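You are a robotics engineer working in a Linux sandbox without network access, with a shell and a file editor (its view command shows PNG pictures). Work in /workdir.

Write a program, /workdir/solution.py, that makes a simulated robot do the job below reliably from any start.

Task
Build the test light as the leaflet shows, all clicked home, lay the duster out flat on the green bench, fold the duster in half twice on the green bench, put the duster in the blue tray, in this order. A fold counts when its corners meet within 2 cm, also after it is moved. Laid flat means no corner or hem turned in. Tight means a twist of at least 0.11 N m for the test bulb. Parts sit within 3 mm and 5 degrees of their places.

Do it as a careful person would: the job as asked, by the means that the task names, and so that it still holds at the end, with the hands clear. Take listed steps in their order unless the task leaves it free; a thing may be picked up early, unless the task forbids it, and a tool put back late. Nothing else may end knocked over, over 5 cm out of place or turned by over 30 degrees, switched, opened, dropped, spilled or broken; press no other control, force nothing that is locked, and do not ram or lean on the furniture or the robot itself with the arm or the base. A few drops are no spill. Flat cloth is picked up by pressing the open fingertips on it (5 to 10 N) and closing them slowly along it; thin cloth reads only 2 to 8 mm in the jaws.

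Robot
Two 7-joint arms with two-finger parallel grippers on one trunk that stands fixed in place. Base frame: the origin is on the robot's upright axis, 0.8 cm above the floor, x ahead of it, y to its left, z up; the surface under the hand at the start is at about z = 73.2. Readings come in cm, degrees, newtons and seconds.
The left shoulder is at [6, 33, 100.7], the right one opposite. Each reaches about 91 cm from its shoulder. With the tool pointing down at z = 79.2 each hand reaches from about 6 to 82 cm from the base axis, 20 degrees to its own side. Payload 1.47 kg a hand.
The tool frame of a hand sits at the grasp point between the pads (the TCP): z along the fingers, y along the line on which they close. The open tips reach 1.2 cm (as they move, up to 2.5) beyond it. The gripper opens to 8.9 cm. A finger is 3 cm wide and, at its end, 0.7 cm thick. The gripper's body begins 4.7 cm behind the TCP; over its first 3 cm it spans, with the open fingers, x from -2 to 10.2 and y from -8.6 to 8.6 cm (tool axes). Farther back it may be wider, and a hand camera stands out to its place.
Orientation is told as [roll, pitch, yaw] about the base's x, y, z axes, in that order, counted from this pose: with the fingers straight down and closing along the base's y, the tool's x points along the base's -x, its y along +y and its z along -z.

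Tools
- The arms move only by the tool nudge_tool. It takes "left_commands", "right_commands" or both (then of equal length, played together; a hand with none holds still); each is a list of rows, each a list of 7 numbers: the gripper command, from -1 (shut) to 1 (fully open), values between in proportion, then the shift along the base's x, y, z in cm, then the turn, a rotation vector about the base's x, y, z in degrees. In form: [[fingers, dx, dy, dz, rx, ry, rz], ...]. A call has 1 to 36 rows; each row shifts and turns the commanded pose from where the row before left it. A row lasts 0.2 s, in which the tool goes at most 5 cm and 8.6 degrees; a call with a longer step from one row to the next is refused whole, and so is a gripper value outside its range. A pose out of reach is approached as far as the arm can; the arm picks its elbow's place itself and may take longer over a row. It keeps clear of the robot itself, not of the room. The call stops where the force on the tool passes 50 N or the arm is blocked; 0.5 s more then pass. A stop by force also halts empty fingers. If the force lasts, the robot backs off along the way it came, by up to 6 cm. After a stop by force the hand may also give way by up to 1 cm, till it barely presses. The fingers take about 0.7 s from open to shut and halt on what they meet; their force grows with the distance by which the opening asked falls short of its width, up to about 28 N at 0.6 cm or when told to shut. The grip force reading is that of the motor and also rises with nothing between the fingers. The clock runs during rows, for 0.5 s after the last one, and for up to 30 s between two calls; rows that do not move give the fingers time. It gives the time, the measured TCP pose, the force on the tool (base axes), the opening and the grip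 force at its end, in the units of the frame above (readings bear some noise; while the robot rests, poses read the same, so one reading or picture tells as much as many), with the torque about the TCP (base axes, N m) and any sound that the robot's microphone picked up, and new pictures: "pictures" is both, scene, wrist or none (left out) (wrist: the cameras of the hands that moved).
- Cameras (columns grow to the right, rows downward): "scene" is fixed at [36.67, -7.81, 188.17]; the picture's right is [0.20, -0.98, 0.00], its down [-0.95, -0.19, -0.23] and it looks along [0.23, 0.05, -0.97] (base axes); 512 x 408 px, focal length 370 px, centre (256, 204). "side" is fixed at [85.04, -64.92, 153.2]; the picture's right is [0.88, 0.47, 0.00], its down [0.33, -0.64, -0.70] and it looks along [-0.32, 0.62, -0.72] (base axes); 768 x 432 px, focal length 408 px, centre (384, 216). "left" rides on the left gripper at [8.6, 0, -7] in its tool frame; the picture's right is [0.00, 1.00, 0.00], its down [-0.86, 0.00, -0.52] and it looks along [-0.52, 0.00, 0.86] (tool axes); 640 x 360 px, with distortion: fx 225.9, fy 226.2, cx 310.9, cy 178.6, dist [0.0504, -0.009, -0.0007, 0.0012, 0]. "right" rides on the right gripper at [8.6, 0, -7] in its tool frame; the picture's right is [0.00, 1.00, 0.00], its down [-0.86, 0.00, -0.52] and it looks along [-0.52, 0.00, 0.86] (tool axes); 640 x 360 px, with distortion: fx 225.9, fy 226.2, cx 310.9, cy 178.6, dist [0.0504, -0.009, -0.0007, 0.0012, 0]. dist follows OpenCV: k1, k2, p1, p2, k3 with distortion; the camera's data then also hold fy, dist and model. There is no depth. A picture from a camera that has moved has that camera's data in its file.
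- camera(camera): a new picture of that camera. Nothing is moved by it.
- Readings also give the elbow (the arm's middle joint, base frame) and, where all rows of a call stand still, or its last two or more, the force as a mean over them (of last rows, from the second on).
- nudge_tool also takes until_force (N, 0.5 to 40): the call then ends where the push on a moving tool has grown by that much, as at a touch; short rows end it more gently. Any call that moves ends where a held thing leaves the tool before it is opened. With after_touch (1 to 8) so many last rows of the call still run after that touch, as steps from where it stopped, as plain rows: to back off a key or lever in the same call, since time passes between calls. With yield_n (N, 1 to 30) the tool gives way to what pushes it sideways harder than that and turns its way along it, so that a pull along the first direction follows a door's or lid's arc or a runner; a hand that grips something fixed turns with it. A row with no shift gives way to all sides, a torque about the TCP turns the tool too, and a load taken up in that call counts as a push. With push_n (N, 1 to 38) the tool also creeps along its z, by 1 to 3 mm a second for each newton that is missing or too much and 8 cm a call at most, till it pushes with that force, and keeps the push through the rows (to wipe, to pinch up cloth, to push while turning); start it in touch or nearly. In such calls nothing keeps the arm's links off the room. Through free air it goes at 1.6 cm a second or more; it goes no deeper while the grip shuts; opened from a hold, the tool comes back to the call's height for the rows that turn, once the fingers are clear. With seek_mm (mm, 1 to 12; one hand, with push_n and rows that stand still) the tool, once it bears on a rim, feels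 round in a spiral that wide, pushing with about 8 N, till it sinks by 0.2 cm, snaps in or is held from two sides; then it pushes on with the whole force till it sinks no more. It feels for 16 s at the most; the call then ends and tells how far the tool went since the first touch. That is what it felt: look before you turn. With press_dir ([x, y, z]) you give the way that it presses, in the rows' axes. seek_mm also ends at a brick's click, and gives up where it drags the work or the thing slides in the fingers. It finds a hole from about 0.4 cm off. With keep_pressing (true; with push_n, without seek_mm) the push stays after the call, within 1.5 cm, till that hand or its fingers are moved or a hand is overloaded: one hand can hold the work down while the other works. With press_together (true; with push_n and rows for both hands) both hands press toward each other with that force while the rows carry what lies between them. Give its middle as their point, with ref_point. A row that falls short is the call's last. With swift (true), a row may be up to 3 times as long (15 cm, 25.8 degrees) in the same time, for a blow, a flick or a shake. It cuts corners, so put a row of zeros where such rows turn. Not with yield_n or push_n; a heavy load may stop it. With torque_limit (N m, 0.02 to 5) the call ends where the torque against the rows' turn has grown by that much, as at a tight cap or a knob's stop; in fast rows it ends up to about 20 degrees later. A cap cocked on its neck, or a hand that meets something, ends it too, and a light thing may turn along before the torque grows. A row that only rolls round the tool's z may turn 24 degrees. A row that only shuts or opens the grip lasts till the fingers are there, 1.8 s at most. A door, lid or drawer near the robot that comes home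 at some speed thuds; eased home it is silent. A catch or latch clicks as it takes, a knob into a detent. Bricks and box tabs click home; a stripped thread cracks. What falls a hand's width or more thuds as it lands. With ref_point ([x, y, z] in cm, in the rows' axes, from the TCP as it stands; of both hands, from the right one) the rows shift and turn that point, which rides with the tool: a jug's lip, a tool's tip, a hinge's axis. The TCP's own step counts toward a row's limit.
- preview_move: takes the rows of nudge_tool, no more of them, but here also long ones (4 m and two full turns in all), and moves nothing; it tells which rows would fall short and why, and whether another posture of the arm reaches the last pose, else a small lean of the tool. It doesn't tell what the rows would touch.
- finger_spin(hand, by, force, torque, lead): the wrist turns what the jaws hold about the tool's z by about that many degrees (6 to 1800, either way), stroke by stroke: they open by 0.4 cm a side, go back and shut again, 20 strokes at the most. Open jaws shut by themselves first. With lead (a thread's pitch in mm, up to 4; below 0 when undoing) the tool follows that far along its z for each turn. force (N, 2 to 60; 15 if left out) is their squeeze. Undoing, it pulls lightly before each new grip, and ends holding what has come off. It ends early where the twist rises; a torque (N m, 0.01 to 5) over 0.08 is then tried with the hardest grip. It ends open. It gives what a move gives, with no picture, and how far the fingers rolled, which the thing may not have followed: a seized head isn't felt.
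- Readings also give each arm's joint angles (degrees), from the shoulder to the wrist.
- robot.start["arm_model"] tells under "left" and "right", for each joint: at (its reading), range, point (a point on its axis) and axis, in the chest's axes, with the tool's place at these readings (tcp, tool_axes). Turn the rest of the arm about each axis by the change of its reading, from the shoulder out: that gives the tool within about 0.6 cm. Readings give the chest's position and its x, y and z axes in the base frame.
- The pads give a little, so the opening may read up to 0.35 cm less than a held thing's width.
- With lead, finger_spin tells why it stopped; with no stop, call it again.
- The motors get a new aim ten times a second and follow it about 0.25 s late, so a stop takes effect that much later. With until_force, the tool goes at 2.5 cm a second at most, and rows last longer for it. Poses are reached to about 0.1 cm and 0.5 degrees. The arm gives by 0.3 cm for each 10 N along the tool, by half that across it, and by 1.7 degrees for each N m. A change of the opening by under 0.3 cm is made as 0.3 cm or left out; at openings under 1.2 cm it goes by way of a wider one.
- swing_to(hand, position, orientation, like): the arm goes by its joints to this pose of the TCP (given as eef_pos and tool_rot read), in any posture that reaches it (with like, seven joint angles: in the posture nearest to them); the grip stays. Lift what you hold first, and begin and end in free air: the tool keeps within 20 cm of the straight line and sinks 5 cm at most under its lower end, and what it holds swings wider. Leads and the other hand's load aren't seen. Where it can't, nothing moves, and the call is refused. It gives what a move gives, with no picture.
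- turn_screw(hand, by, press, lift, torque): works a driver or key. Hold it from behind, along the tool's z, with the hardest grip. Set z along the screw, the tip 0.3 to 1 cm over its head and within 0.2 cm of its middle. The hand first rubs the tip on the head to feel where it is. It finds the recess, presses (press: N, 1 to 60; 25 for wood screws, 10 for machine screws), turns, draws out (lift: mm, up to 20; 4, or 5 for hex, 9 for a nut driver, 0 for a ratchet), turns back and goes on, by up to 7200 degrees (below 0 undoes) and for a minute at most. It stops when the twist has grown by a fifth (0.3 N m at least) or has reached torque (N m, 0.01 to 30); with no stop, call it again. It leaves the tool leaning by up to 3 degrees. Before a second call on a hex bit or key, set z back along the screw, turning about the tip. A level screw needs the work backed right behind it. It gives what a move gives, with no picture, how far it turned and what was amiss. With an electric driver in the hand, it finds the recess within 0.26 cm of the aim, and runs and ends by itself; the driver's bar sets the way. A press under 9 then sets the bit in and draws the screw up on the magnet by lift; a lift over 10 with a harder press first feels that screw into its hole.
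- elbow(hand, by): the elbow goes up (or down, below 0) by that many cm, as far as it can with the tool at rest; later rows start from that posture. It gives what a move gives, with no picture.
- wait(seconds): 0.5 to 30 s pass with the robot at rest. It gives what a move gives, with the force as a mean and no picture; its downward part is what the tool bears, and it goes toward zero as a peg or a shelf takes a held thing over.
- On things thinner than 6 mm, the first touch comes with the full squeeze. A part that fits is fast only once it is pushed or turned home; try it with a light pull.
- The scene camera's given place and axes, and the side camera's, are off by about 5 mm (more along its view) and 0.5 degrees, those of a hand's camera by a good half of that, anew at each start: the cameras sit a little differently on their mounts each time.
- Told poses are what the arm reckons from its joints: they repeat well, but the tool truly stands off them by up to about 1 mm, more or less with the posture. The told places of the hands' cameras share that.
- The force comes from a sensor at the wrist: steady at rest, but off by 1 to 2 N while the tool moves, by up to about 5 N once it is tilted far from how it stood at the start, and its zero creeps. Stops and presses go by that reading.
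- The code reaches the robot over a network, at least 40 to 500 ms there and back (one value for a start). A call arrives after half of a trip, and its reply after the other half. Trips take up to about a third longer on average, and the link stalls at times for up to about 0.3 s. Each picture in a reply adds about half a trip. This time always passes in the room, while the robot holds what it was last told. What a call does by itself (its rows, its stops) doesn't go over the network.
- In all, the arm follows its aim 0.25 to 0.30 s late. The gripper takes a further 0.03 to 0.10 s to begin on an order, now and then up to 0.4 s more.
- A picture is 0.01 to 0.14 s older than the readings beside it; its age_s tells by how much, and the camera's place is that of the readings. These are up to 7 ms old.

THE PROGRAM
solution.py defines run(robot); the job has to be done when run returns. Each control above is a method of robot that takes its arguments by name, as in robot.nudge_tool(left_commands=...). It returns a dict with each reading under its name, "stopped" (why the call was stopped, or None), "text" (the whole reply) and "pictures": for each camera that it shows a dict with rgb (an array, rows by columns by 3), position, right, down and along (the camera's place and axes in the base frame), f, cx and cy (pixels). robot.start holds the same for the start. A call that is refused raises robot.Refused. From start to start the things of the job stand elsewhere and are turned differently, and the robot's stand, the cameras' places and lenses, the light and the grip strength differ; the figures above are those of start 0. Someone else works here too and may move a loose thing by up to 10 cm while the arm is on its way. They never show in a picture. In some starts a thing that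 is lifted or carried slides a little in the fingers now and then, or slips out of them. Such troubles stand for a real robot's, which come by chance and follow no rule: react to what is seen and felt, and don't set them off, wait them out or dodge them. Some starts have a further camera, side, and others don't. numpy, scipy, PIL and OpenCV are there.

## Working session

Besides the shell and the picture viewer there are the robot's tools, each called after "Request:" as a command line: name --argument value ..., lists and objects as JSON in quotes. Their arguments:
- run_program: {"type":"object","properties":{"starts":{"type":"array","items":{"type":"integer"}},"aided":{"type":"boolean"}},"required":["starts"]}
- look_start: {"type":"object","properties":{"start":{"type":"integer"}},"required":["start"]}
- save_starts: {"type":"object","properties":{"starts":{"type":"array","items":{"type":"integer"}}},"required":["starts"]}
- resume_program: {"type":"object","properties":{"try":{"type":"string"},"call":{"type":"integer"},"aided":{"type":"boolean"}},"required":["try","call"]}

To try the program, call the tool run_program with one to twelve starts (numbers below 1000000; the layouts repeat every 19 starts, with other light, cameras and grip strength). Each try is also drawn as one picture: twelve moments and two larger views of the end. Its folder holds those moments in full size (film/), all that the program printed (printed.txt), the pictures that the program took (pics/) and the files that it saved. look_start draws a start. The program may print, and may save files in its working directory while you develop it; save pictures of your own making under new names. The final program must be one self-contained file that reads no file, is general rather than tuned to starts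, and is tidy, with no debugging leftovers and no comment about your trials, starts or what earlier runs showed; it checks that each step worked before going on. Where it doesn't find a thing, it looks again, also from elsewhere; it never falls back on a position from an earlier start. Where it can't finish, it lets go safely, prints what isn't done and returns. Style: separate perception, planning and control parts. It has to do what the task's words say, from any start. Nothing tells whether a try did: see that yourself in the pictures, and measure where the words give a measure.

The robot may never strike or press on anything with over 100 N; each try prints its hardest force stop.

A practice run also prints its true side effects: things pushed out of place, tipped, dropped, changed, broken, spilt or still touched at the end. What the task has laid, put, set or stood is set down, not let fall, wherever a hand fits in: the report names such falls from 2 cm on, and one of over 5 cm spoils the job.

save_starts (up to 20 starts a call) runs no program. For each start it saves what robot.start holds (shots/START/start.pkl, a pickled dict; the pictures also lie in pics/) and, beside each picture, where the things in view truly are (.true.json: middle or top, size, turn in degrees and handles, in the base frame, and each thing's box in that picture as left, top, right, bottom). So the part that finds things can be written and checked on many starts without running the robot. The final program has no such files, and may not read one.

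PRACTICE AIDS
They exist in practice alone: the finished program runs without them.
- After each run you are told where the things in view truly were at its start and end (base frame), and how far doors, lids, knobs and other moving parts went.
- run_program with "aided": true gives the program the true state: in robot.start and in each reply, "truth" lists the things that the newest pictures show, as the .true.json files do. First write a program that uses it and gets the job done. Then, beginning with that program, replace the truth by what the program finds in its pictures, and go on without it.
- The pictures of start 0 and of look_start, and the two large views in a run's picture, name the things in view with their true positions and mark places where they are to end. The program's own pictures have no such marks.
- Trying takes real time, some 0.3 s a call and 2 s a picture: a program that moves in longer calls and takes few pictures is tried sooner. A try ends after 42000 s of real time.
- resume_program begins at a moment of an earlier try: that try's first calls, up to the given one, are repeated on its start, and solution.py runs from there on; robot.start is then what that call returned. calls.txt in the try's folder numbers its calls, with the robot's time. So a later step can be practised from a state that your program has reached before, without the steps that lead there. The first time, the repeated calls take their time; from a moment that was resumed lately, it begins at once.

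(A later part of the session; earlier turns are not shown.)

```bash
cd /workdir && cat > dev/toe.py <<'E'
import sys,glob,re; sys.path.insert(0,'dev')
from st import *
np.set_printoptions(suppress=True,precision=1,linewidth=200)
def toes(c,L):
    return [ '%d/%d'%(round((azimuth_and_lean(p)[0])%180-90), round(np.degrees(np.arctan2(p[:2,2]@c.along,-p[2,2])))) for p in L[-2]]
seen={}
for f in sorted(glob.glob('runs/1[5-8][0-9]_start*/log.txt')):
    k=int(f.split('start')[1].split('/')[0])%19
    m=re.findall(r'look \d+ #(\d+) f1 ',open(f,errors='ignore').read())
    if m and os.path.exists(f[:-7]+'c%s.state'%m[0]) and os.path.exists(f[:-7]+'bulb.state'): seen[k]=f[5:-7]+'c'+m[0]
for k in map(int,sys.argv[1:]):
    if k not in seen: print(k,'none'); continue
    c,S=state(seen[k]); P=FoldPlanner(S,c.hands); C=P.first_fold(27.2,THIN_OVERHANG)
    print(k,seen[k],ds(C),C and toes(C,C.landing),C and [toes(C,P.landing(C,[np.array([d,0.])]*2)) for d in (-2,0,2)], 'sh',c.left.shoulder[:2])
E
(python dev/toe.py 3 12 0 1 2 4 5 6 7 8 & python dev/toe.py 9 10 11 13 14 15 16 17 18; wait) | sort -n
```

```text
0 171_start152/c555 l+-10,0/25,10>24r r+0,0/25,10>30 -12,27 w0 c5 ['-28/24', '25/30'] [['-28/24', '25/30'], ['-28/24', '25/30'], ['-28/24', '25/30']] sh [-55.5  37.2]
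1 168_start134/c710 l+0,0/25,10>30 r+17,17/20,10>30 -8,27 w0 c12 ['-25/30', '30/30'] [['-25/30', '30/30'], ['-25/30', '30/30'], ['-25/30', '30/30']] sh [-41.   14.2]
2 171_start154/c710 l+-10,0/25,0>24r r+0,0/25,10>30 -12,27 w0 c9 ['-28/24', '25/30'] [['-28/24', '25/30'], ['-28/24', '25/30'], ['-28/24', '25/30']] sh [-46.2  33.5]
3 162_start98/c612 l+-10,0/25,10>30 r+0,0/25,10>24 -7,27 w-180 c8 ['0/30', '-25/24'] [['25/30', '-25/30'], ['25/30', '-25/30'], ['25/30', '-25/30']] sh [-48.8  43. ]
4 162_start99/c590 l+-17,0/20,10>30 r+0,0/25,10>24 -7,27 w-180 c10 ['25/30', '-25/24'] [['25/30', '-25/30'], ['25/30', '-25/30'], ['25/30', '-25/30']] sh [-48.1  45.2]
5 171_start157/c607 l+-24,0/20,-12>30 r+0,0/25,10>24 -7,27 w-180 c17 ['0/30', '-25/24'] [['25/30', '-25/30'], ['25/30', '-25/30'], ['25/30', '-25/30']] sh [-41.9  38.4]
6 171_start158/c632 l+-17,0/20,0>30 r+0,0/25,10>24 -7,27 w-180 c11 ['0/30', '-25/24'] [['25/30', '-25/30'], ['25/30', '-25/30'], ['25/30', '-25/30']] sh [-46.6  44.7]
7 171_start159/c606 l+-17,0/20,10>24r r+0,0/25,10>30 -4,27 w0 c13 ['-22/24', '25/30'] [['-22/24', '25/30'], ['-22/24', '25/30'], ['-22/24', '25/30']] sh [-46.9  50.9]
8 171_start160/c648 l+-10,0/25,0>24r r+0,0/25,10>30 -12,27 w0 c9 ['-28/24', '25/30'] [['-28/24', '25/30'], ['-28/24', '25/30'], ['-28/24', '25/30']] sh [-45.8  40.3]
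9 165_start104/c621 l+-10,0/25,10>24r r+0,0/25,10>30 -12,27 w0 c5 ['-28/24', '25/30'] [['-28/24', '25/30'], ['-28/24', '25/30'], ['-28/24', '25/30']] sh [-57.3  25.5]
10 165_start105/c608 l+-10,0/25,10>24r r+0,0/25,10>30 -12,27 w0 c5 ['-28/24', '25/30'] [['-28/24', '25/30'], ['-28/24', '25/30'], ['-28/24', '25/30']] sh [-55.2  34.6]
11 165_start106/c601 l+-10,0/25,10>30 r+0,0/25,10>24 -7,27 w-180 c6 ['0/30', '-25/24'] [['25/30', '-25/30'], ['25/30', '-25/30'], ['25/30', '-25/30']] sh [-53.5  38.6]
12 171_start164/c770 l-24,0/20,-12>30 r-0,0/15,10>24 -7,27 w-180 c24 ['25/30', '-25/24'] [['25/30', '-25/30'], ['25/30', '-25/30'], ['25/30', '-25/30']] sh [-38.2  51.1]
13 165_start108/c607 l+-10,0/25,10>24r r+0,0/25,10>30 -12,27 w0 c8 ['-28/24', '25/30'] [['-28/24', '25/30'], ['-28/24', '25/30'], ['-28/24', '25/30']] sh [-49.2  35.6]
14 168_start109/c655 l+-17,0/20,10>30 r+0,0/25,10>24r -4,27 w-180 c9 ['25/30', '-22/24'] [['25/30', '-25/30'], ['25/30', '-25/30'], ['25/30', '-25/30']] sh [-52.2  51.7]
15 165_start110/c604 l+-10,0/25,10>24r r+0,0/25,10>30 -12,27 w0 c5 ['-28/24', '25/30'] [['-28/24', '25/30'], ['-28/24', '25/30'], ['-28/24', '25/30']] sh [-56.9  33.6]
16 171_start149/c696 l+-17,0/20,-12>24r r+0,0/20,10>30 -12,27 w0 c17 ['-28/24', '25/30'] [['-25/6', '25/30'], ['-28/24', '25/30'], ['-28/24', '25/30']] sh [-39.2  31.4]
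17 165_start112/c530 l+-10,0/25,10>24r r+0,0/25,10>30 -12,27 w0 c6 ['-22/24', '25/30'] [['-22/24', '25/30'], ['-22/24', '25/30'], ['-22/24', '25/30']] sh [-54.1  44.6]
18 165_start113/c553 l+-10,0/25,10>24r r+0,0/25,10>30 -12,27 w0 c5 ['-22/24', '25/30'] [['-22/24', '25/30'], ['-22/24', '25/30'], ['-22/24', '25/30']] sh [-57.2  41.9]
```

```bash
cd /workdir && cat > dev/rect.py <<'E'
import sys,json; sys.path.insert(0,'dev')
from st import *
def rect(run,name,F,c,half,z=0.4,k=16):
    d='runs/%s/pics/%s'%(run,name); p=json.load(open(d+'.json')); p['rgb']=cv2.imread(d+'.png')[...,::-1].copy()
    v=View(p,inverse(F)@View.told_pose(p))
    if c is None: c=Outline.find([v],'yellow',z,(-30,-10),(30,70)).middle
    im=v.sample(v.rgb,at_height(grid(c-half,c+half-1/k,1/k),z))[::-1,::-1,::-1].copy(); print(name,c); return im
if __name__=='__main__':
    run=sys.argv[1].replace(':','_start'); k=int(run.split('start')[1]); F=true_frame(shot_truth(k%19)); F[2,3]=float(sys.argv[2])
    cv2.imwrite('m.png',np.hstack([rect(run,n+'_left',F,None,16,k=13)[:415,:415] for n in sys.argv[3:]]))
E
python dev/rect.py 195:231 73.3 692 701 710
```

```text
Traceback (most recent call last):
  File "/workdir/dev/rect.py", line 10, in <module>
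    cv2.imwrite('m.png',np.hstack([rect(run,n+'_left',F,None,16,k=13)[:415,:415] for n in sys.argv[3:]]))
                                   ~~~~^^^^^^^^^^^^^^^^^^^^^^^^^^^^^^
  File "/workdir/dev/rect.py", line 6, in rect
    if c is None: c=Outline.find([v],'yellow',z,(-30,-10),(30,70)).middle
                    ^^^^^^^^^^^^^^^^^^^^^^^^^^^^^^^^^^^^^^^^^^^^^^^^^^^^^
AttributeError: 'NoneType' object has no attribute 'middle'
```

View /workdir/m.png

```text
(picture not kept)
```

```bash
cd /workdir && cat runs/195_start231/pics/692_left.json | head -c 700; echo; grep -n "def true_frame" -A12 dev/lib.py; cat dev/pic.py | head -20; sed -n 1,50p src/20_view.py
```

```text
{"position": [44.77, 18.97, 107.36], "right": [0.7396, -0.673, 0.0007], "down": [-0.656, -0.7206, 0.2245], "along": [-0.1506, -0.1664, -0.9745], "f": 225.9, "cx": 310.9, "cy": 178.6, "fy": 226.2, "dist": [0.0504, -0.009, -0.0007, 0.0012, 0], "model": "radial", "age_s": 0.046}
2440:def true_frame(T):
2441-    b=T['green bench']; return pose_of(b['top'],turn(UP*(b['yaw']+90)))@pose_of([-12.5,18.5,0])
2442-TRUTH={}; _N=[0]; LIMIT=[1500]
2443-_call=Link.call
2444-def _logged(self,name,**kw):
2445-    _N[0]+=1
2446-    if _N[0]==1: LIMIT.append(time.time())
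2447-    if time.time()-LIMIT[1]>LIMIT[0]: raise TimeoutError('watchdog')
2448-    try: r=_call(self,name,**kw)
2449-    except Mishap as e: log('   #',_N[0],e); raise
2450-    for t in r.get('truth') or []:
2451-        if t['name']=='blue tray' and 'top' not in t: continue
2452-        TRUTH[t['name']]=t
import json,cv2,numpy as np
def load(f):
    c=json.load(open(f.replace('.png','.json')))
    for k in ('position','right','down','along'): c[k]=np.array(c[k],float)
    c['rgb']=cv2.imread(f)[...,::-1].copy(); return c
def proj(c,P):
    d=P-np.array(c['position']); z=np.maximum(d@np.array(c['along']),1e-3); x=d@np.array(c['right'])/z; y=d@np.array(c['down'])/z
    if 'dist' in c:
        k1,k2,p1,p2,k3=c['dist']; r=np.minimum(x*x+y*y,4); f=1+k1*r+k2*r*r
        x,y=x*f+2*p1*x*y+p2*(r+2*x*x),y*f+p1*(r+2*y*y)+2*p2*x*y
    return np.stack([c['cx']+c['f']*x,c['cy']+c.get('fy',c['f'])*y],-1)
# ======================================================================================
# Perception
# ======================================================================================


class View:
    """One picture with the camera that took it, placed in the work frame."""

    def __init__(self, picture, pose, tool=None, opening=None):
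        self.rgb = np.ascontiguousarray(picture["rgb"])
        self.focal = np.array([picture["f"], picture.get("fy", picture["f"])])
        self.centre = np.array([picture["cx"], picture["cy"]])
        self.distortion = np.array(picture.get("dist", np.zeros(5)), float)
        self.pose, self.tool, self.opening = pose, tool, opening

    @staticmethod
    def told_pose(picture):
        axes = np.column_stack([picture["right"], picture["down"], picture["along"]])
        return pose_of(picture["position"], turn(turn_vector(axes)))

    def placed_in(self, frame):
        """The same view, told in another frame."""
        view = copy(self)
        view.pose, view.tool = inverse(frame) @ self.pose, None if self.tool is None else inverse(frame) @ self.tool
        return view

    @property
    def eye(self):
        return self.pose[:3, 3]

    def project(self, points):
        local = (np.asarray(points, float) - self.eye) @ self.pose[:3, :3]
        x, y = np.moveaxis(local[..., :2] / np.maximum(local[..., 2:], 0.2), -1, 0)
        k1, k2, p1, p2, k3 = self.distortion
        r = np.minimum(x * x + y * y, 4)
        gain = 1 + r * (k1 + r * (k2 + r * k3)) + 2 * np.clip(p1 * y + p2 * x, -0.1, 0.1)
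        return np.stack([x * gain + p2 * r, y * gain + p1 * r], -1) * self.focal + self.centre

    @cached_property
    def unhidden(self):
        """1 where the picture shows the room, 0 where the hand's own fingers are in the way."""
        mask = np.ones(self.rgb.shape[:2], np.uint8)
        if self.tool is not None:
            for corners, side in itertools.product(gripper_boxes(self.opening)[:5], (1, -1)):
                pixels = self.project(apply(self.tool, box(*corners) * [1, side, 1]))
                cv2.fillConvexPoly(mask, cv2.convexHull(np.clip(pixels, -4000, 4000).astype(np.int32)), 0)
        return cv2.erode(mask, np.ones((9, 9), np.uint8), borderValue=0).astype(np.float32)

    @cached_property
    def colours(self):
```

```bash
cd /workdir && sed -n 50,75p src/20_view.py; python - <<'E'
import sys; sys.path.insert(0,'dev')
from st import *
print(true_frame(shot_truth(3)).round(2)); c,S=state('162_start98/c612'); print(c.left.frame.round(2))
E
```

```text
    def colours(self):
        """A mask for each colour name. Colours are judged against the bench's green, which evens out the light."""
        red, green, blue = np.moveaxis(np.log(cv2.GaussianBlur(self.rgb.astype(np.float32), (0, 0), 0.7) + 6), -1, 0)
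        shades = np.stack([red - green, blue - green, green])
        bench = (np.abs(2 * green - red - blue - 0.5) < 0.25) & (np.abs(red - blue) < 0.75) & (green > 3.6)
        usual = np.median(shades[:, bench], 1) if bench.sum() > 2000 else np.array([-0.17, -0.21, 4.75])
        warmth, blueness, light = shades - usual[:, None, None]
        masks = {"green": (warmth < 0.115 + 0.12 * np.minimum(light + 0.7, 0)) & (np.abs(blueness + 0.08) < 0.32) & (red < 5.4),
                 "blue": (blueness - warmth > 0.45) & (light > -1.8),
                 "red": (warmth > 0.8) & (warmth + light > -0.6) & (blueness > -0.4),
                 "yellow": (blueness < -0.4) & (warmth + 0.3 * blueness < 0.33)}
        rest = ~np.any(list(masks.values()), 0)
        masks["wood"] = rest & (warmth > 0.42) & (blueness < -0.1) & (light > -1.0)
        bright_wood = masks["wood"] & (light > 3 * blueness - 0.1)
        masks["brown"] = rest & ~bright_wood & ((warmth > 0.25) & (light < 0.1) | (light < -1.7))
        masks["black"] = rest & (warmth < 0.28) & (light < np.minimum(6 * (blueness - 0.13), 0).clip(-0.8))
        masks["pale"] = rest & (warmth < 0.34) & (np.abs(blueness) < 0.25) & (light > -0.85)
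        masks["pale"] = masks["pale"] * np.where(masks["black"], 0.4, 1)
        mirroring = (warmth < 0.36) & (light < surroundings(light) - 0.8)
        masks["black"] = fill_marks(masks["black"] | mirroring, masks["yellow"])
        return {name: (mask * self.unhidden).astype(np.float32) for name, mask in masks.items()}

    def sample(self, image, points, outside=0.0):
        """Values of an image of this view at the given points."""
        pixels = self.project(points).astype(np.float32)
        table = pixels.reshape(-1, pixels.shape[-2], 2)
[[ 0.99  0.12  0.   70.05]
 [-0.12  0.99  0.   -8.41]
 [ 0.    0.    1.   74.2 ]
 [ 0.    0.    0.    1.  ]]
[[  0.99   0.13   0.    48.87]
 [ -0.13   0.99   0.   -15.89]
 [  0.     0.     1.    73.79]
 [  0.     0.     0.     1.  ]]
```

```bash
cd /workdir && sed -i "s/F=true_frame(shot_truth(k%19)); F\[2,3\]=float(sys.argv\[2\])/q=list(map(float,sys.argv[2].split(','))); F=true_frame({'green bench':dict(top=q[:3],yaw=q[3])})/" dev/rect.py && python dev/rect.py 195:231 59.1,-35.8,73.3,-97 692 701 710
```

```text
692_left [-16.79  27.06]
701_left [-9.7  24.47]
710_left [-10.12  24.01]
```

View /workdir/m.png

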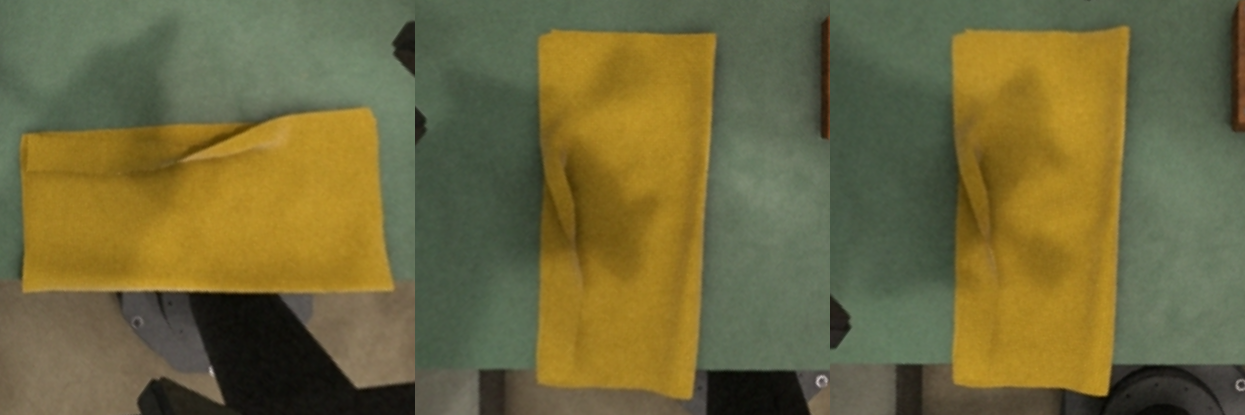

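```bash
cd /workdir && python - <<'E'
import sys; sys.path.insert(0,'dev')
from rect import *
F=true_frame({'green bench':dict(top=[59.1,-35.8,73.3],yaw=-97)})
for n,pl,d in (('683_left',(-7,40.5),(1,1)),('684_right',(-7,13.5),(1,-1)),('684_right',(-7,40.5),(1,1)),('692_left',(-7,40.5),(1,1)),('692_left',(-7,13.5),(1,-1))):
    f='runs/195_start231/pics/'+n; p=json.load(open(f+'.json')); p['rgb']=cv2.imread(f+'.png')[...,::-1].copy(); v=View(p,inverse(F)@View.told_pose(p)); pl=np.array(pl)
    o=Outline.find([v],'yellow',.15,pl-14,pl+14); print(n,v.eye.round(1),o.corner_near(pl,np.array(d)))
E
grep -h "hem #.*true.*\] \[" runs/1[5-8]*/log.txt | python -c "
import sys,re,numpy as np
R=[]
for l in sys.stdin:
    m=re.search(r'hem #\d+ \[\s*(\S+)\s+(\S+)\] (\[\[.*?\]\])',l); o=np.array(eval(m[3])); R.append((float(m[1]),*o[:,0]))
R=np.array(R)
for x in np.unique(R[:,0]): print(x,R[R[:,0]==x,1:].tolist()[:14])
"
```

```text
683_left [-19.6  46.2  23. ] [-11.  41.]
684_right [-12.5  22.9  20.7] [-10.25  14.  ]
-15.0 [[2.5, 1.5], [1.6, 1.1], [0.9, 1.8], [2.9, 1.6]]
-12.0 [[3.2, 1.9], [0.6, 2.2], [2.3, 2.6], [0.1, 1.1], [-0.1, 0.8], [1.6, 1.1], [0.0, 0.8], [0.9, 1.6], [1.1, 1.9], [-0.5, 1.6], [-0.1, 1.5], [-0.8, -0.2], [-1.1, 1.1], [1.0, 1.0]]
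-8.0 [[1.1, 2.1], [-0.7, 0.9], [-1.3, 0.1], [-1.1, -0.5], [-0.9, 0.0], [-1.4, 1.0], [0.6, 1.9], [-0.5, 1.9], [2.2, 2.5], [1.5, 2.6], [0.9, 2.1], [4.0, 2.5], [2.7, 0.9], [3.3, 2.0]]
-7.0 [[-1.4, -1.1], [-2.0, 0.9], [-0.5, 0.5], [3.8, 2.8], [-1.1, -1.6], [0.4, -1.5], [-1.5, -2.0], [-2.1, -2.5], [2.0, -0.1], [-0.2, -1.4], [-3.0, -0.3], [-1.4, -0.8], [-0.4, -0.4], [-1.5, -0.2]]
-4.0 [[-0.6, 1.1], [-0.2, 1.5], [0.9, 0.9], [1.0, 1.9], [-2.0, -0.9], [-0.4, 1.1], [0.8, 2.5], [1.0, 1.8]]
-0.0 [[-0.4, 0.9], [1.5, 1.4], [1.1, 1.5], [2.6, 2.0], [2.9, 2.6]]
3.0 [[1.0, -0.1]]Traceback (most recent call last):
  File "<stdin>", line 6, in <module>
AttributeError: 'NoneType' object has no attribute 'corner_near'
```

```bash
cd /workdir && cat > dev/toe2.py <<'E'
exec(open('dev/toe.py').read().split('for k in map')[0])
for k in map(int,sys.argv[1:]):
    c,S=state(seen[k]); P=FoldPlanner(S,c.hands); C=P.first_fold(27.2,THIN_OVERHANG)
    L0=P.landing(C,[np.zeros(2)]*2)
    print(k,ds(C),[(d,(L[-2,:,0,3]-L0[-2,:,0,3]).round(1).tolist(),*toes(C,L)) for d in (-5,-4,-3,4) for L in [P.landing(C,[np.array([d,0.])]*2)]])
E
(python dev/toe2.py 3 12 4 0 & python dev/toe2.py 5 6 11 14 16; wait) | sort -n
```

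```text
0 l+-10,0/25,10>24r r+0,0/25,10>30 -12,27 w0 c5 [(-5, [-5.0, -5.0], '-28/24', '25/30'), (-4, [-4.0, -4.0], '-28/24', '25/30'), (-3, [-3.0, -3.0], '-28/24', '25/30'), (4, [4.0, 4.0], '-28/24', '25/30')]
3 l+-10,0/25,10>30 r+0,0/25,10>24 -7,27 w-180 c8 [(-5, [-5.0, -5.0], '25/30', '-25/30'), (-4, [-4.0, -4.0], '25/30', '-25/30'), (-3, [-3.0, -3.0], '25/30', '-25/30'), (4, [4.0, 4.0], '25/30', '-25/30')]
4 l+-17,0/20,10>30 r+0,0/25,10>24 -7,27 w-180 c10 [(-5, [-5.0, -5.0], '25/30', '-25/30'), (-4, [-4.0, -4.0], '25/30', '-25/30'), (-3, [-3.0, -3.0], '25/30', '-25/30'), (4, [4.0, 4.0], '25/30', '-25/30')]
5 l+-24,0/20,-12>30 r+0,0/25,10>24 -7,27 w-180 c17 [(-5, [-5.0, -5.0], '25/30', '-25/30'), (-4, [-4.0, -4.0], '25/30', '-25/30'), (-3, [-3.0, -3.0], '25/30', '-25/30'), (4, [4.0, 4.0], '25/30', '-25/30')]
6 l+-17,0/20,0>30 r+0,0/25,10>24 -7,27 w-180 c11 [(-5, [-5.0, -5.0], '25/30', '-25/30'), (-4, [-4.0, -4.0], '25/30', '-25/30'), (-3, [-3.0, -3.0], '25/30', '-25/30'), (4, [4.0, 3.7], '25/30', '-25/24')]
11 l+-10,0/25,10>30 r+0,0/25,10>24 -7,27 w-180 c6 [(-5, [-5.0, -5.0], '25/30', '-25/30'), (-4, [-4.0, -4.0], '25/30', '-25/30'), (-3, [-3.0, -3.0], '25/30', '-25/30'), (4, [4.0, 4.0], '25/30', '-25/30')]
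12 l-24,0/20,-12>30 r-0,0/15,10>24 -7,27 w-180 c24 [(-5, [-5.0, -5.0], '25/30', '-25/30'), (-4, [-4.0, -4.0], '25/30', '-25/30'), (-3, [-3.0, -3.0], '25/30', '-25/30'), (4, [4.0, 3.6], '25/30', '-22/24')]
14 l+-17,0/20,10>30 r+0,0/25,10>24r -4,27 w-180 c9 [(-5, [-5.0, -5.0], '25/30', '-25/30'), (-4, [-4.0, -4.0], '25/30', '-25/30'), (-3, [-3.0, -3.0], '25/30', '-25/30'), (4, [4.0, 4.0], '25/30', '-25/30')]
16 l+-17,0/20,-12>24r r+0,0/20,10>30 -12,27 w0 c17 [(-5, [-1.9, -5.0], '-2/18', '25/30'), (-4, [-1.1, -4.0], '-25/6', '25/30'), (-3, [-1.3, -3.0], '-25/6', '25/30'), (4, [4.0, 4.0], '-28/24', '25/30')]
```

```bash
cd /workdir && grep -n "GRIP_READINGS\|THIN_OVERHANG\|GRIP_DEPTH" src/10_models.py src/00_head.py; python - <<'E'
import glob,re,collections,numpy as np
R=[]
for f in sorted(glob.glob('runs/1[3-9][0-9]_start*/log.txt')):
    L=open(f,errors='ignore').read().splitlines()
    for i,l in enumerate(L):
        m=re.search(r'scoop #(\d+) l ([\d.]+) ([\d.]+) y\S+ z(.*)',l)
        if m:
            j=next((j for j in range(i,len(L)) if ' look ' in L[j]),None)
            g=j and re.search(r'look .* f(\d) ([\d.]+)',L[j])
            plan=next((re.search(r'plan (.*)',k)[1] for k in L[i::-1] if ' plan l' in k and ' r' in k),'')
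            R.append((f[5:-8].replace('_start',':'),float(m[2]),float(m[3]),m[4],g and (g[1],float(g[2])),plan,m[1]))
print(len(R)); print(sorted(collections.Counter([r[1] for r in R]+[r[2] for r in R]).items()))
for r in R:
    if max(r[1:3])>0.2 or (r[4] and r[4][0]=='1' and r[4][1]>1.9): print(*r)
E
```

```text
src/10_models.py:17:THIN_OVERHANG, THICK_OVERHANG = 1.45, 1.75  # How far a single and a folded hem jut over the bench's edge to be scooped up.
src/10_models.py:20:GRIP_DEPTH = 2.2  # How much of the duster a scoop takes between the fingers.
src/10_models.py:21:GRIP_READINGS = (0.1, 0.28), (0.172, 0.33), (0.28, 0.5)  # What the jaws read on a smooth hem after no, one and two folds.
141
[(0.0, 26), (0.03, 1), (0.1, 2), (0.11, 1), (0.12, 2), (0.14, 8), (0.15, 70), (0.16, 97), (0.17, 65), (0.18, 1), (0.2, 3), (0.21, 2), (0.25, 1), (0.81, 2), (0.95, 1)]
141:66 0.15 0.15  3.2 2.2 ('1', 2.89) l+-10:0/20:10>30 r+0:0/25:10>30 w0 c4 601
141:72 0.16 0.16  3.1 2.6 ('1', 5.3) l+-10:0/20:10>18 r+0:0/25:10>30 w0 c8 572
141:75 0.11 0.16  3.2 1.5 ('1', 5.67) l+-10:0/20:10>18 r+0:0/25:10>30 w0 c8 559
148:72 0.16 0.16  3.9 3.0 ('1', 2.09) l+-10:0/20:10>18 r+0:0/25:10>30 w0 c8 18
150:72 0.16 0.16  3.9 3.2 ('1', 2.0) l+-10:0/25:10>18 r+0:0/25:10>30 w0 c7 18
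151:72 0.16 0.81  4.3 2.9 None l+-10:0/25:10>18 r+10:10/25:10>30 w0 c8 18
158:96 0.16 0.2  1.5 ('1', 6.86) l-24:0/15:-12>30 r-24:0/15:0>30 w-180 c64 655
160:92 0.21 0.17  4.1 2.7 ('1', 2.03) l+-17:0/15:-12>12 r+0:0/25:10>30 w0 c23 670
165:109 0.17 0.17  3.6 1.2 ('1', 2.02) l+-17:0/15:10>30 r+0:0/25:10>30 w-180 c9 797
168:109 0.21 0.17  4.1 3.7 ('1', 1.33) l+0:0/15:10>30 r+0:0/25:10>24r w-180 c11 641
168:126 0.2 0.15  3.7 ('1', 3.07) l-24:0/15:-12>30 r-0:0/15:10>30 w-180 c26 649
176:180 0.15 0.15  4.3 2.2 ('1', 2.0) l+0:0/25:10>24 r+0:0/25:10>30 w0 c5 114
176:187 0.17 0.17  ('1', 27.17) l+-17:0/17:-12>18r r+10:10/25:10>30 w0 c24 158
182:172 0.81 0.17  2.4 ('0', 0.89) l-24:0/20:-12>30 r-24:0/20:0>30 w-180 c51 30
182:172 0.25 0.17  3.3 2.1 1.7 ('1', 12.08) l-10:0/25:-12>30 r-17:0/17:0>30 w-180 c55 98
183:172 0.17 0.17  3.0 1.4 ('1', 7.48) l-24:0/17:-12>30 r-24:0/20:0>30 w-180 c68 30
184:172 0.95 0.17  5.0 ('0', 0.69) l-0:0/25:10>30 r+0:0/25:10>24 w-180 c38 30
```

```bash
cd /workdir && python - <<'E'
import glob,re,collections,numpy as np
T=collections.defaultdict(collections.Counter); D=collections.Counter(); low=[]
for f in sorted(glob.glob('runs/1[3-9][0-9]_start*/log.txt')):
    L=open(f,errors='ignore').read().splitlines(); one=None; n=0
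    for i,l in enumerate(L):
        g=re.search(r'look .* f(\d) ',l); n=int(g[1]) if g else n
        m=re.search(r'scoop #(\d+) l ([\d.]+) ([\d.]+) y',l)
        nxt=next((re.search(r'look .* f(\d) ([\d.]+)',k).groups() for k in L[i:] if ' look ' in k),None)
        if m:
            one=dict(l=float(m[2]),r=float(m[3]))
            if min(one.values())>.05: D[round(one['l']-one['r'],2)]+=1
            if .05<min(one.values())<.135 or .175<max(one.values())<.3: low.append((f[5:-8],*one.values(),nxt))
        m=re.search(r'scoop #(\d+) (\w) ([\d.]+) y',l)
        if m and one and n==1: T[one[m[2]]][float(m[3])]+=1
for k in sorted(T): print(k,sorted(T[k].items()))
print(sorted(D.items())); print(*low,sep='\n')
E
```

```text
Traceback (most recent call last):
  File "<stdin>", line 8, in <module>
  File "<stdin>", line 8, in <genexpr>
AttributeError: 'NoneType' object has no attribute 'groups'
```

```bash
cd /workdir && cat > dev/grips.py <<'E'
import glob,re,collections,numpy as np
T=collections.defaultdict(collections.Counter); D=collections.Counter(); low=[]
for f in sorted(glob.glob('runs/1[3-9][0-9]_start*/log.txt')+glob.glob('runs/2[0-9][0-9]_start*/log.txt')):
    L=open(f,errors='ignore').read().splitlines(); one=None; n=0
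    for i,l in enumerate(L):
        g=re.search(r'look .* f(\d) ',l); n=int(g[1]) if g else n
        m=re.search(r'scoop #(\d+) l ([\d.]+) ([\d.]+) y',l)
        if m:
            nxt=[g.groups() for k in L[i:] for g in [re.search(r'look .* f(\d) ([\d.]+)',k)] if g]
            one=dict(l=float(m[2]),r=float(m[3]))
            if min(one.values())>.05: D[round(one['l']-one['r'],2)]+=1
            if .05<min(one.values())<.135 or .175<max(one.values())<.3: low.append((f[5:-8],*one.values(),nxt[:1],nxt[-1:]))
        m=re.search(r'scoop #(\d+) (\w) ([\d.]+) y',l)
        if m and one and n==1: T[one[m[2]]][float(m[3])]+=1
for k in sorted(T): print(k,sorted(T[k].items()))
print(sorted(D.items())); print(*low,sep='\n')
E
python dev/grips.py
```

```text
0.11 [(0.19, 1)]
0.14 [(0.22, 4)]
0.15 [(0.0, 1), (0.15, 1), (0.18, 4), (0.19, 3), (0.2, 11), (0.21, 4), (0.24, 1), (0.25, 1)]
0.16 [(0.16, 1), (0.19, 5), (0.2, 22), (0.21, 6), (0.24, 1), (0.72, 1), (0.96, 1)]
0.17 [(0.19, 3), (0.2, 10), (0.21, 6), (0.23, 1), (0.24, 1), (0.76, 1), (1.05, 1), (1.08, 1)]
0.18 [(0.18, 1)]
0.2 [(0.2, 1)]
0.21 [(0.21, 2)]
[(-0.65, 1), (-0.05, 1), (-0.04, 2), (0.0, 101), (0.03, 1), (0.04, 4), (0.05, 1), (0.07, 1), (0.08, 1), (0.64, 1), (0.78, 1)]
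('133_start10', 0.16, 0.2, [('1', '1.33')], [('1', '1.33')])
('141_start75', 0.11, 0.16, [('1', '5.67')], [('2', '5.83')])
('158_start88', 0.16, 0.12, [('1', '1.67')], [('2', '1.50')])
('158_start96', 0.16, 0.2, [('1', '6.86')], [('2', '6.70')])
('160_start90', 0.18, 0.15, [('1', '1.53')], [('2', '1.22')])
('160_start92', 0.21, 0.17, [('1', '2.03')], [('2', '2.24')])
('165_start107', 0.17, 0.1, [('0', '0.97')], [('2', '1.81')])
('168_start109', 0.21, 0.17, [('1', '1.33')], [('2', '0.47')])
('168_start126', 0.2, 0.15, [('1', '3.07')], [('1', '3.07')])
('171_start164', 0.16, 0.12, [('1', '1.78')], [('2', '1.32')])
('182_start172', 0.25, 0.17, [('1', '12.08')], [('1', '12.08')])
```

```bash
cd /workdir && cat > dev/grips2.py <<'E'
import glob,re,collections,numpy as np
T={1:collections.defaultdict(list),2:collections.defaultdict(list),0:collections.defaultdict(list)}
for f in sorted(glob.glob('runs/1[4-9][0-9]_start*/log.txt')+glob.glob('runs/2[0-9][0-9]_start*/log.txt')):
    if int(f[5:8])<152: continue
    L=open(f,errors='ignore').read().splitlines(); n=0; G=0
    for i,l in enumerate(L):
        g=re.search(r'look .* f(\d) ([\d.]+)',l)
        if g: n,G=int(g[1]),float(g[2])
        m=re.search(r'scoop #(\d+) (\w) ([\d.]+)( [\d.]+)? y',l)
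        if m:
            j=next((j for j in range(i,len(L)) if re.search(r'look .* f(\d) ([\d.]+)',L[j])),None)
            if not j or any('PRINT' in k for k in L[i:j]): continue
            g=re.search(r'look .* f(\d) ([\d.]+)',L[j])
            T[n][float(m[3]) if n else round(float(m[3])-float(m[4]),2)].append((G,float(g[2]),f[5:-8].replace('_start',':')))
for n in (0,1,2):
    print('folds',n)
    for k,v in sorted(T[n].items()): print('  ',k,len(v),'med %.2f'%np.median([x[1] for x in v]),[x for x in v if x[1]>1.7])
E
python dev/grips2.py; grep -n "def rounds" -A10 src/70_cell.py
```

```text
folds 0
   -0.04 1 med 6.86 [(0.97, 6.86, '158:96')]
   0.0 74 med 0.81 [(0.96, 1.81, '165:107'), (0.96, 1.76, '165:108'), (0.98, 2.02, '165:109'), (0.96, 1.77, '168:121'), (0.97, 2.0, '176:180'), (0.96, 27.17, '176:187')]
   0.03 1 med 1.53 []
   0.04 4 med 1.73 [(0.97, 2.03, '160:92'), (0.96, 1.78, '171:164')]
   0.05 1 med 3.07 [(0.99, 3.07, '168:126')]
folds 1
   0.18 3 med 1.00 [(1.54, 1.92, '160:90')]
   0.19 8 med 1.34 [(1.02, 1.99, '165:106')]
   0.2 34 med 1.01 [(0.47, 1.97, '158:78'), (6.71, 6.67, '158:96'), (1.54, 3.02, '160:80'), (1.14, 2.1, '165:115'), (1.81, 1.77, '168:121'), (1.92, 1.88, '176:180')]
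   0.21 15 med 1.12 [(0.97, 1.75, '158:79'), (0.78, 2.59, '158:84'), (2.03, 2.78, '160:92'), (1.75, 1.75, '165:107'), (3.18, 3.37, '165:109'), (0.99, 1.94, '175:163')]
   0.22 4 med 1.29 [(0.86, 1.84, '176:178')]
   0.23 1 med 0.86 []
   0.24 3 med 0.86 [(0.73, 1.91, '168:130')]
   0.25 1 med 1.85 [(1.32, 1.85, '160:77')]
folds 2
   0.31 19 med 0.91 [(1.96, 1.71, '158:78'), (2.14, 2.3, '165:106'), (1.69, 1.73, '165:108')]
   0.32 40 med 1.12 [(2.57, 2.69, '158:84'), (6.58, 6.7, '158:96'), (2.97, 3.05, '160:80'), (3.16, 2.24, '160:92'), (2.38, 2.82, '165:109'), (2.06, 1.87, '175:163'), (2.03, 1.72, '176:180')]
   0.33 9 med 0.81 [(2.33, 2.72, '165:115')]
   0.35 2 med 5.99 [(1.66, 1.81, '165:107'), (9.51, 10.16, '187:212')]
12:    def rounds(self, count):
13-        """Counts the rounds of a step, as long as there is time for the job."""
14-        for number in range(count):
15-            if self.link.reading["clock"] > TIME_LIMIT:
16-                raise Failure("the job takes too long")
17-            yield number
18-
19-    def find_bench(self):
20-        """Finds the board, which sets the work frame: first roughly, then closely with each hand."""
21-        for shift in ((0, 0, 0), (-6, 0, 4), (14, 0, 0)):
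22-            for hand in self.hands if any(shift) else ():
```

```bash
cd /workdir && python - <<'E'
import sys; sys.path.insert(0,'dev')
from ed import *
sub('80','''is let go, though less readily each time."""
''','''is let go, though less readily each time.

        Two hands read alike on a smooth hem, so even a slight difference tells of a corner that is doubled or barely caught.
        """
''')
sub('80','''        if not all(max(thin, 0.1) < hand.opening < thick for hand in team.hands):
''','''        is_uneven = self.misses < 3 and np.ptp([hand.opening for hand in team.hands]) > 0.025
        if is_uneven or not all(max(thin, 0.1) < hand.opening < thick for hand in team.hands):
''')
E
awk 'length>130' src/*.py
cat > dev/v.py <<'E'
QUIT[0]=False; STOP=1; LIMIT[0]=1700
_th2=Folder.take_hem; FIRST=[True]
def th2(f,t,c):
    global GRIP_READINGS
    old=GRIP_READINGS
    if FIRST[0]: GRIP_READINGS=((0.1,0.101),)+old[1:]
    FIRST[0]=False
    try: _th2(f,t,c)
    finally: GRIP_READINGS=old
Folder.take_hem=th2
E
./build.sh dev/trace.py dev/x1.py dev/v.py; cat build.sh; head -5 runs/187_start212/log.txt; grep -n "def start_id" -A8 dev/lib.py; ls shots | tr '\n' ' '
```

```text
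#!/bin/bash
cd /workdir
if [ $# -eq 0 ]; then cat src/*.py > solution.py; else cat src/*.py dev/hooks.py "$@" > solution.py; fi
cat src/*.py dev/hooks.py > dev/lib.py
python -m py_compile solution.py
1020 folder #12 [-1.6  26.88] [-2.47 54.75] [-22.6 -60. ] [47.5 68.6]
1030 look 212 #20 f2 9.53 v6 1 a1.11 [-15.2  23.9] [15.1 11.5] [11.9 14.2] [[-5.0, -5.6, -8.1, 0.2], [-8.3, -5.0, -5.5, -0.9], [0.1, 0.1, 0.0, 0.6]] oh-0.5/-12.4
1092 look 212 #32 f2 9.51 v8 1 a1.14 [-16.6  25.6] [15.2 11.6] [12.4 14.4] [[-4.9, -5.6, -7.7, 0.1], [-7.9, -4.7, -5.3, -0.1], [0.1, 0.2, -1.0, 0.5]] oh1.4/-0.2
1103   plan l-10:0/25:10>18 w-0 c6
1119   scoop #40 l 0.35 y23 z 2.7 2.6 2.6
2436:def start_id(): return int(os.getcwd().split('start')[-1].split('_')[0])
2437-def shot_truth(i):
2438-    T={}
2439-    for f in glob.glob(f'/workdir/shots/{i}/pics/*.true.json'):
2440-        for t in json.load(open(f))['things']:
2441-            if t['name']=='blue tray' and 'top' not in t: continue
2442-            T[t['name']]=t
2443-    return T
2444-def true_frame(T):
0 1 10 11 115 116 117 118 12 122 123 124 125 127 128 129 13 131 132 133 134 135 136 137 138 139 14 140 141 15 153 16 161 17 18 19 1900 1903 1917 2 20 212 22 3 36 38 4 5 5000 5001 5002 5003 5004 5005 5006 5007 5008 5009 5010 5011 5012 5013 5014 5015 5016 5017 5018 58 6 7 77 78 79 8 80 81 82 83 84 85 86 87 88 89 9 90 92 96 
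```

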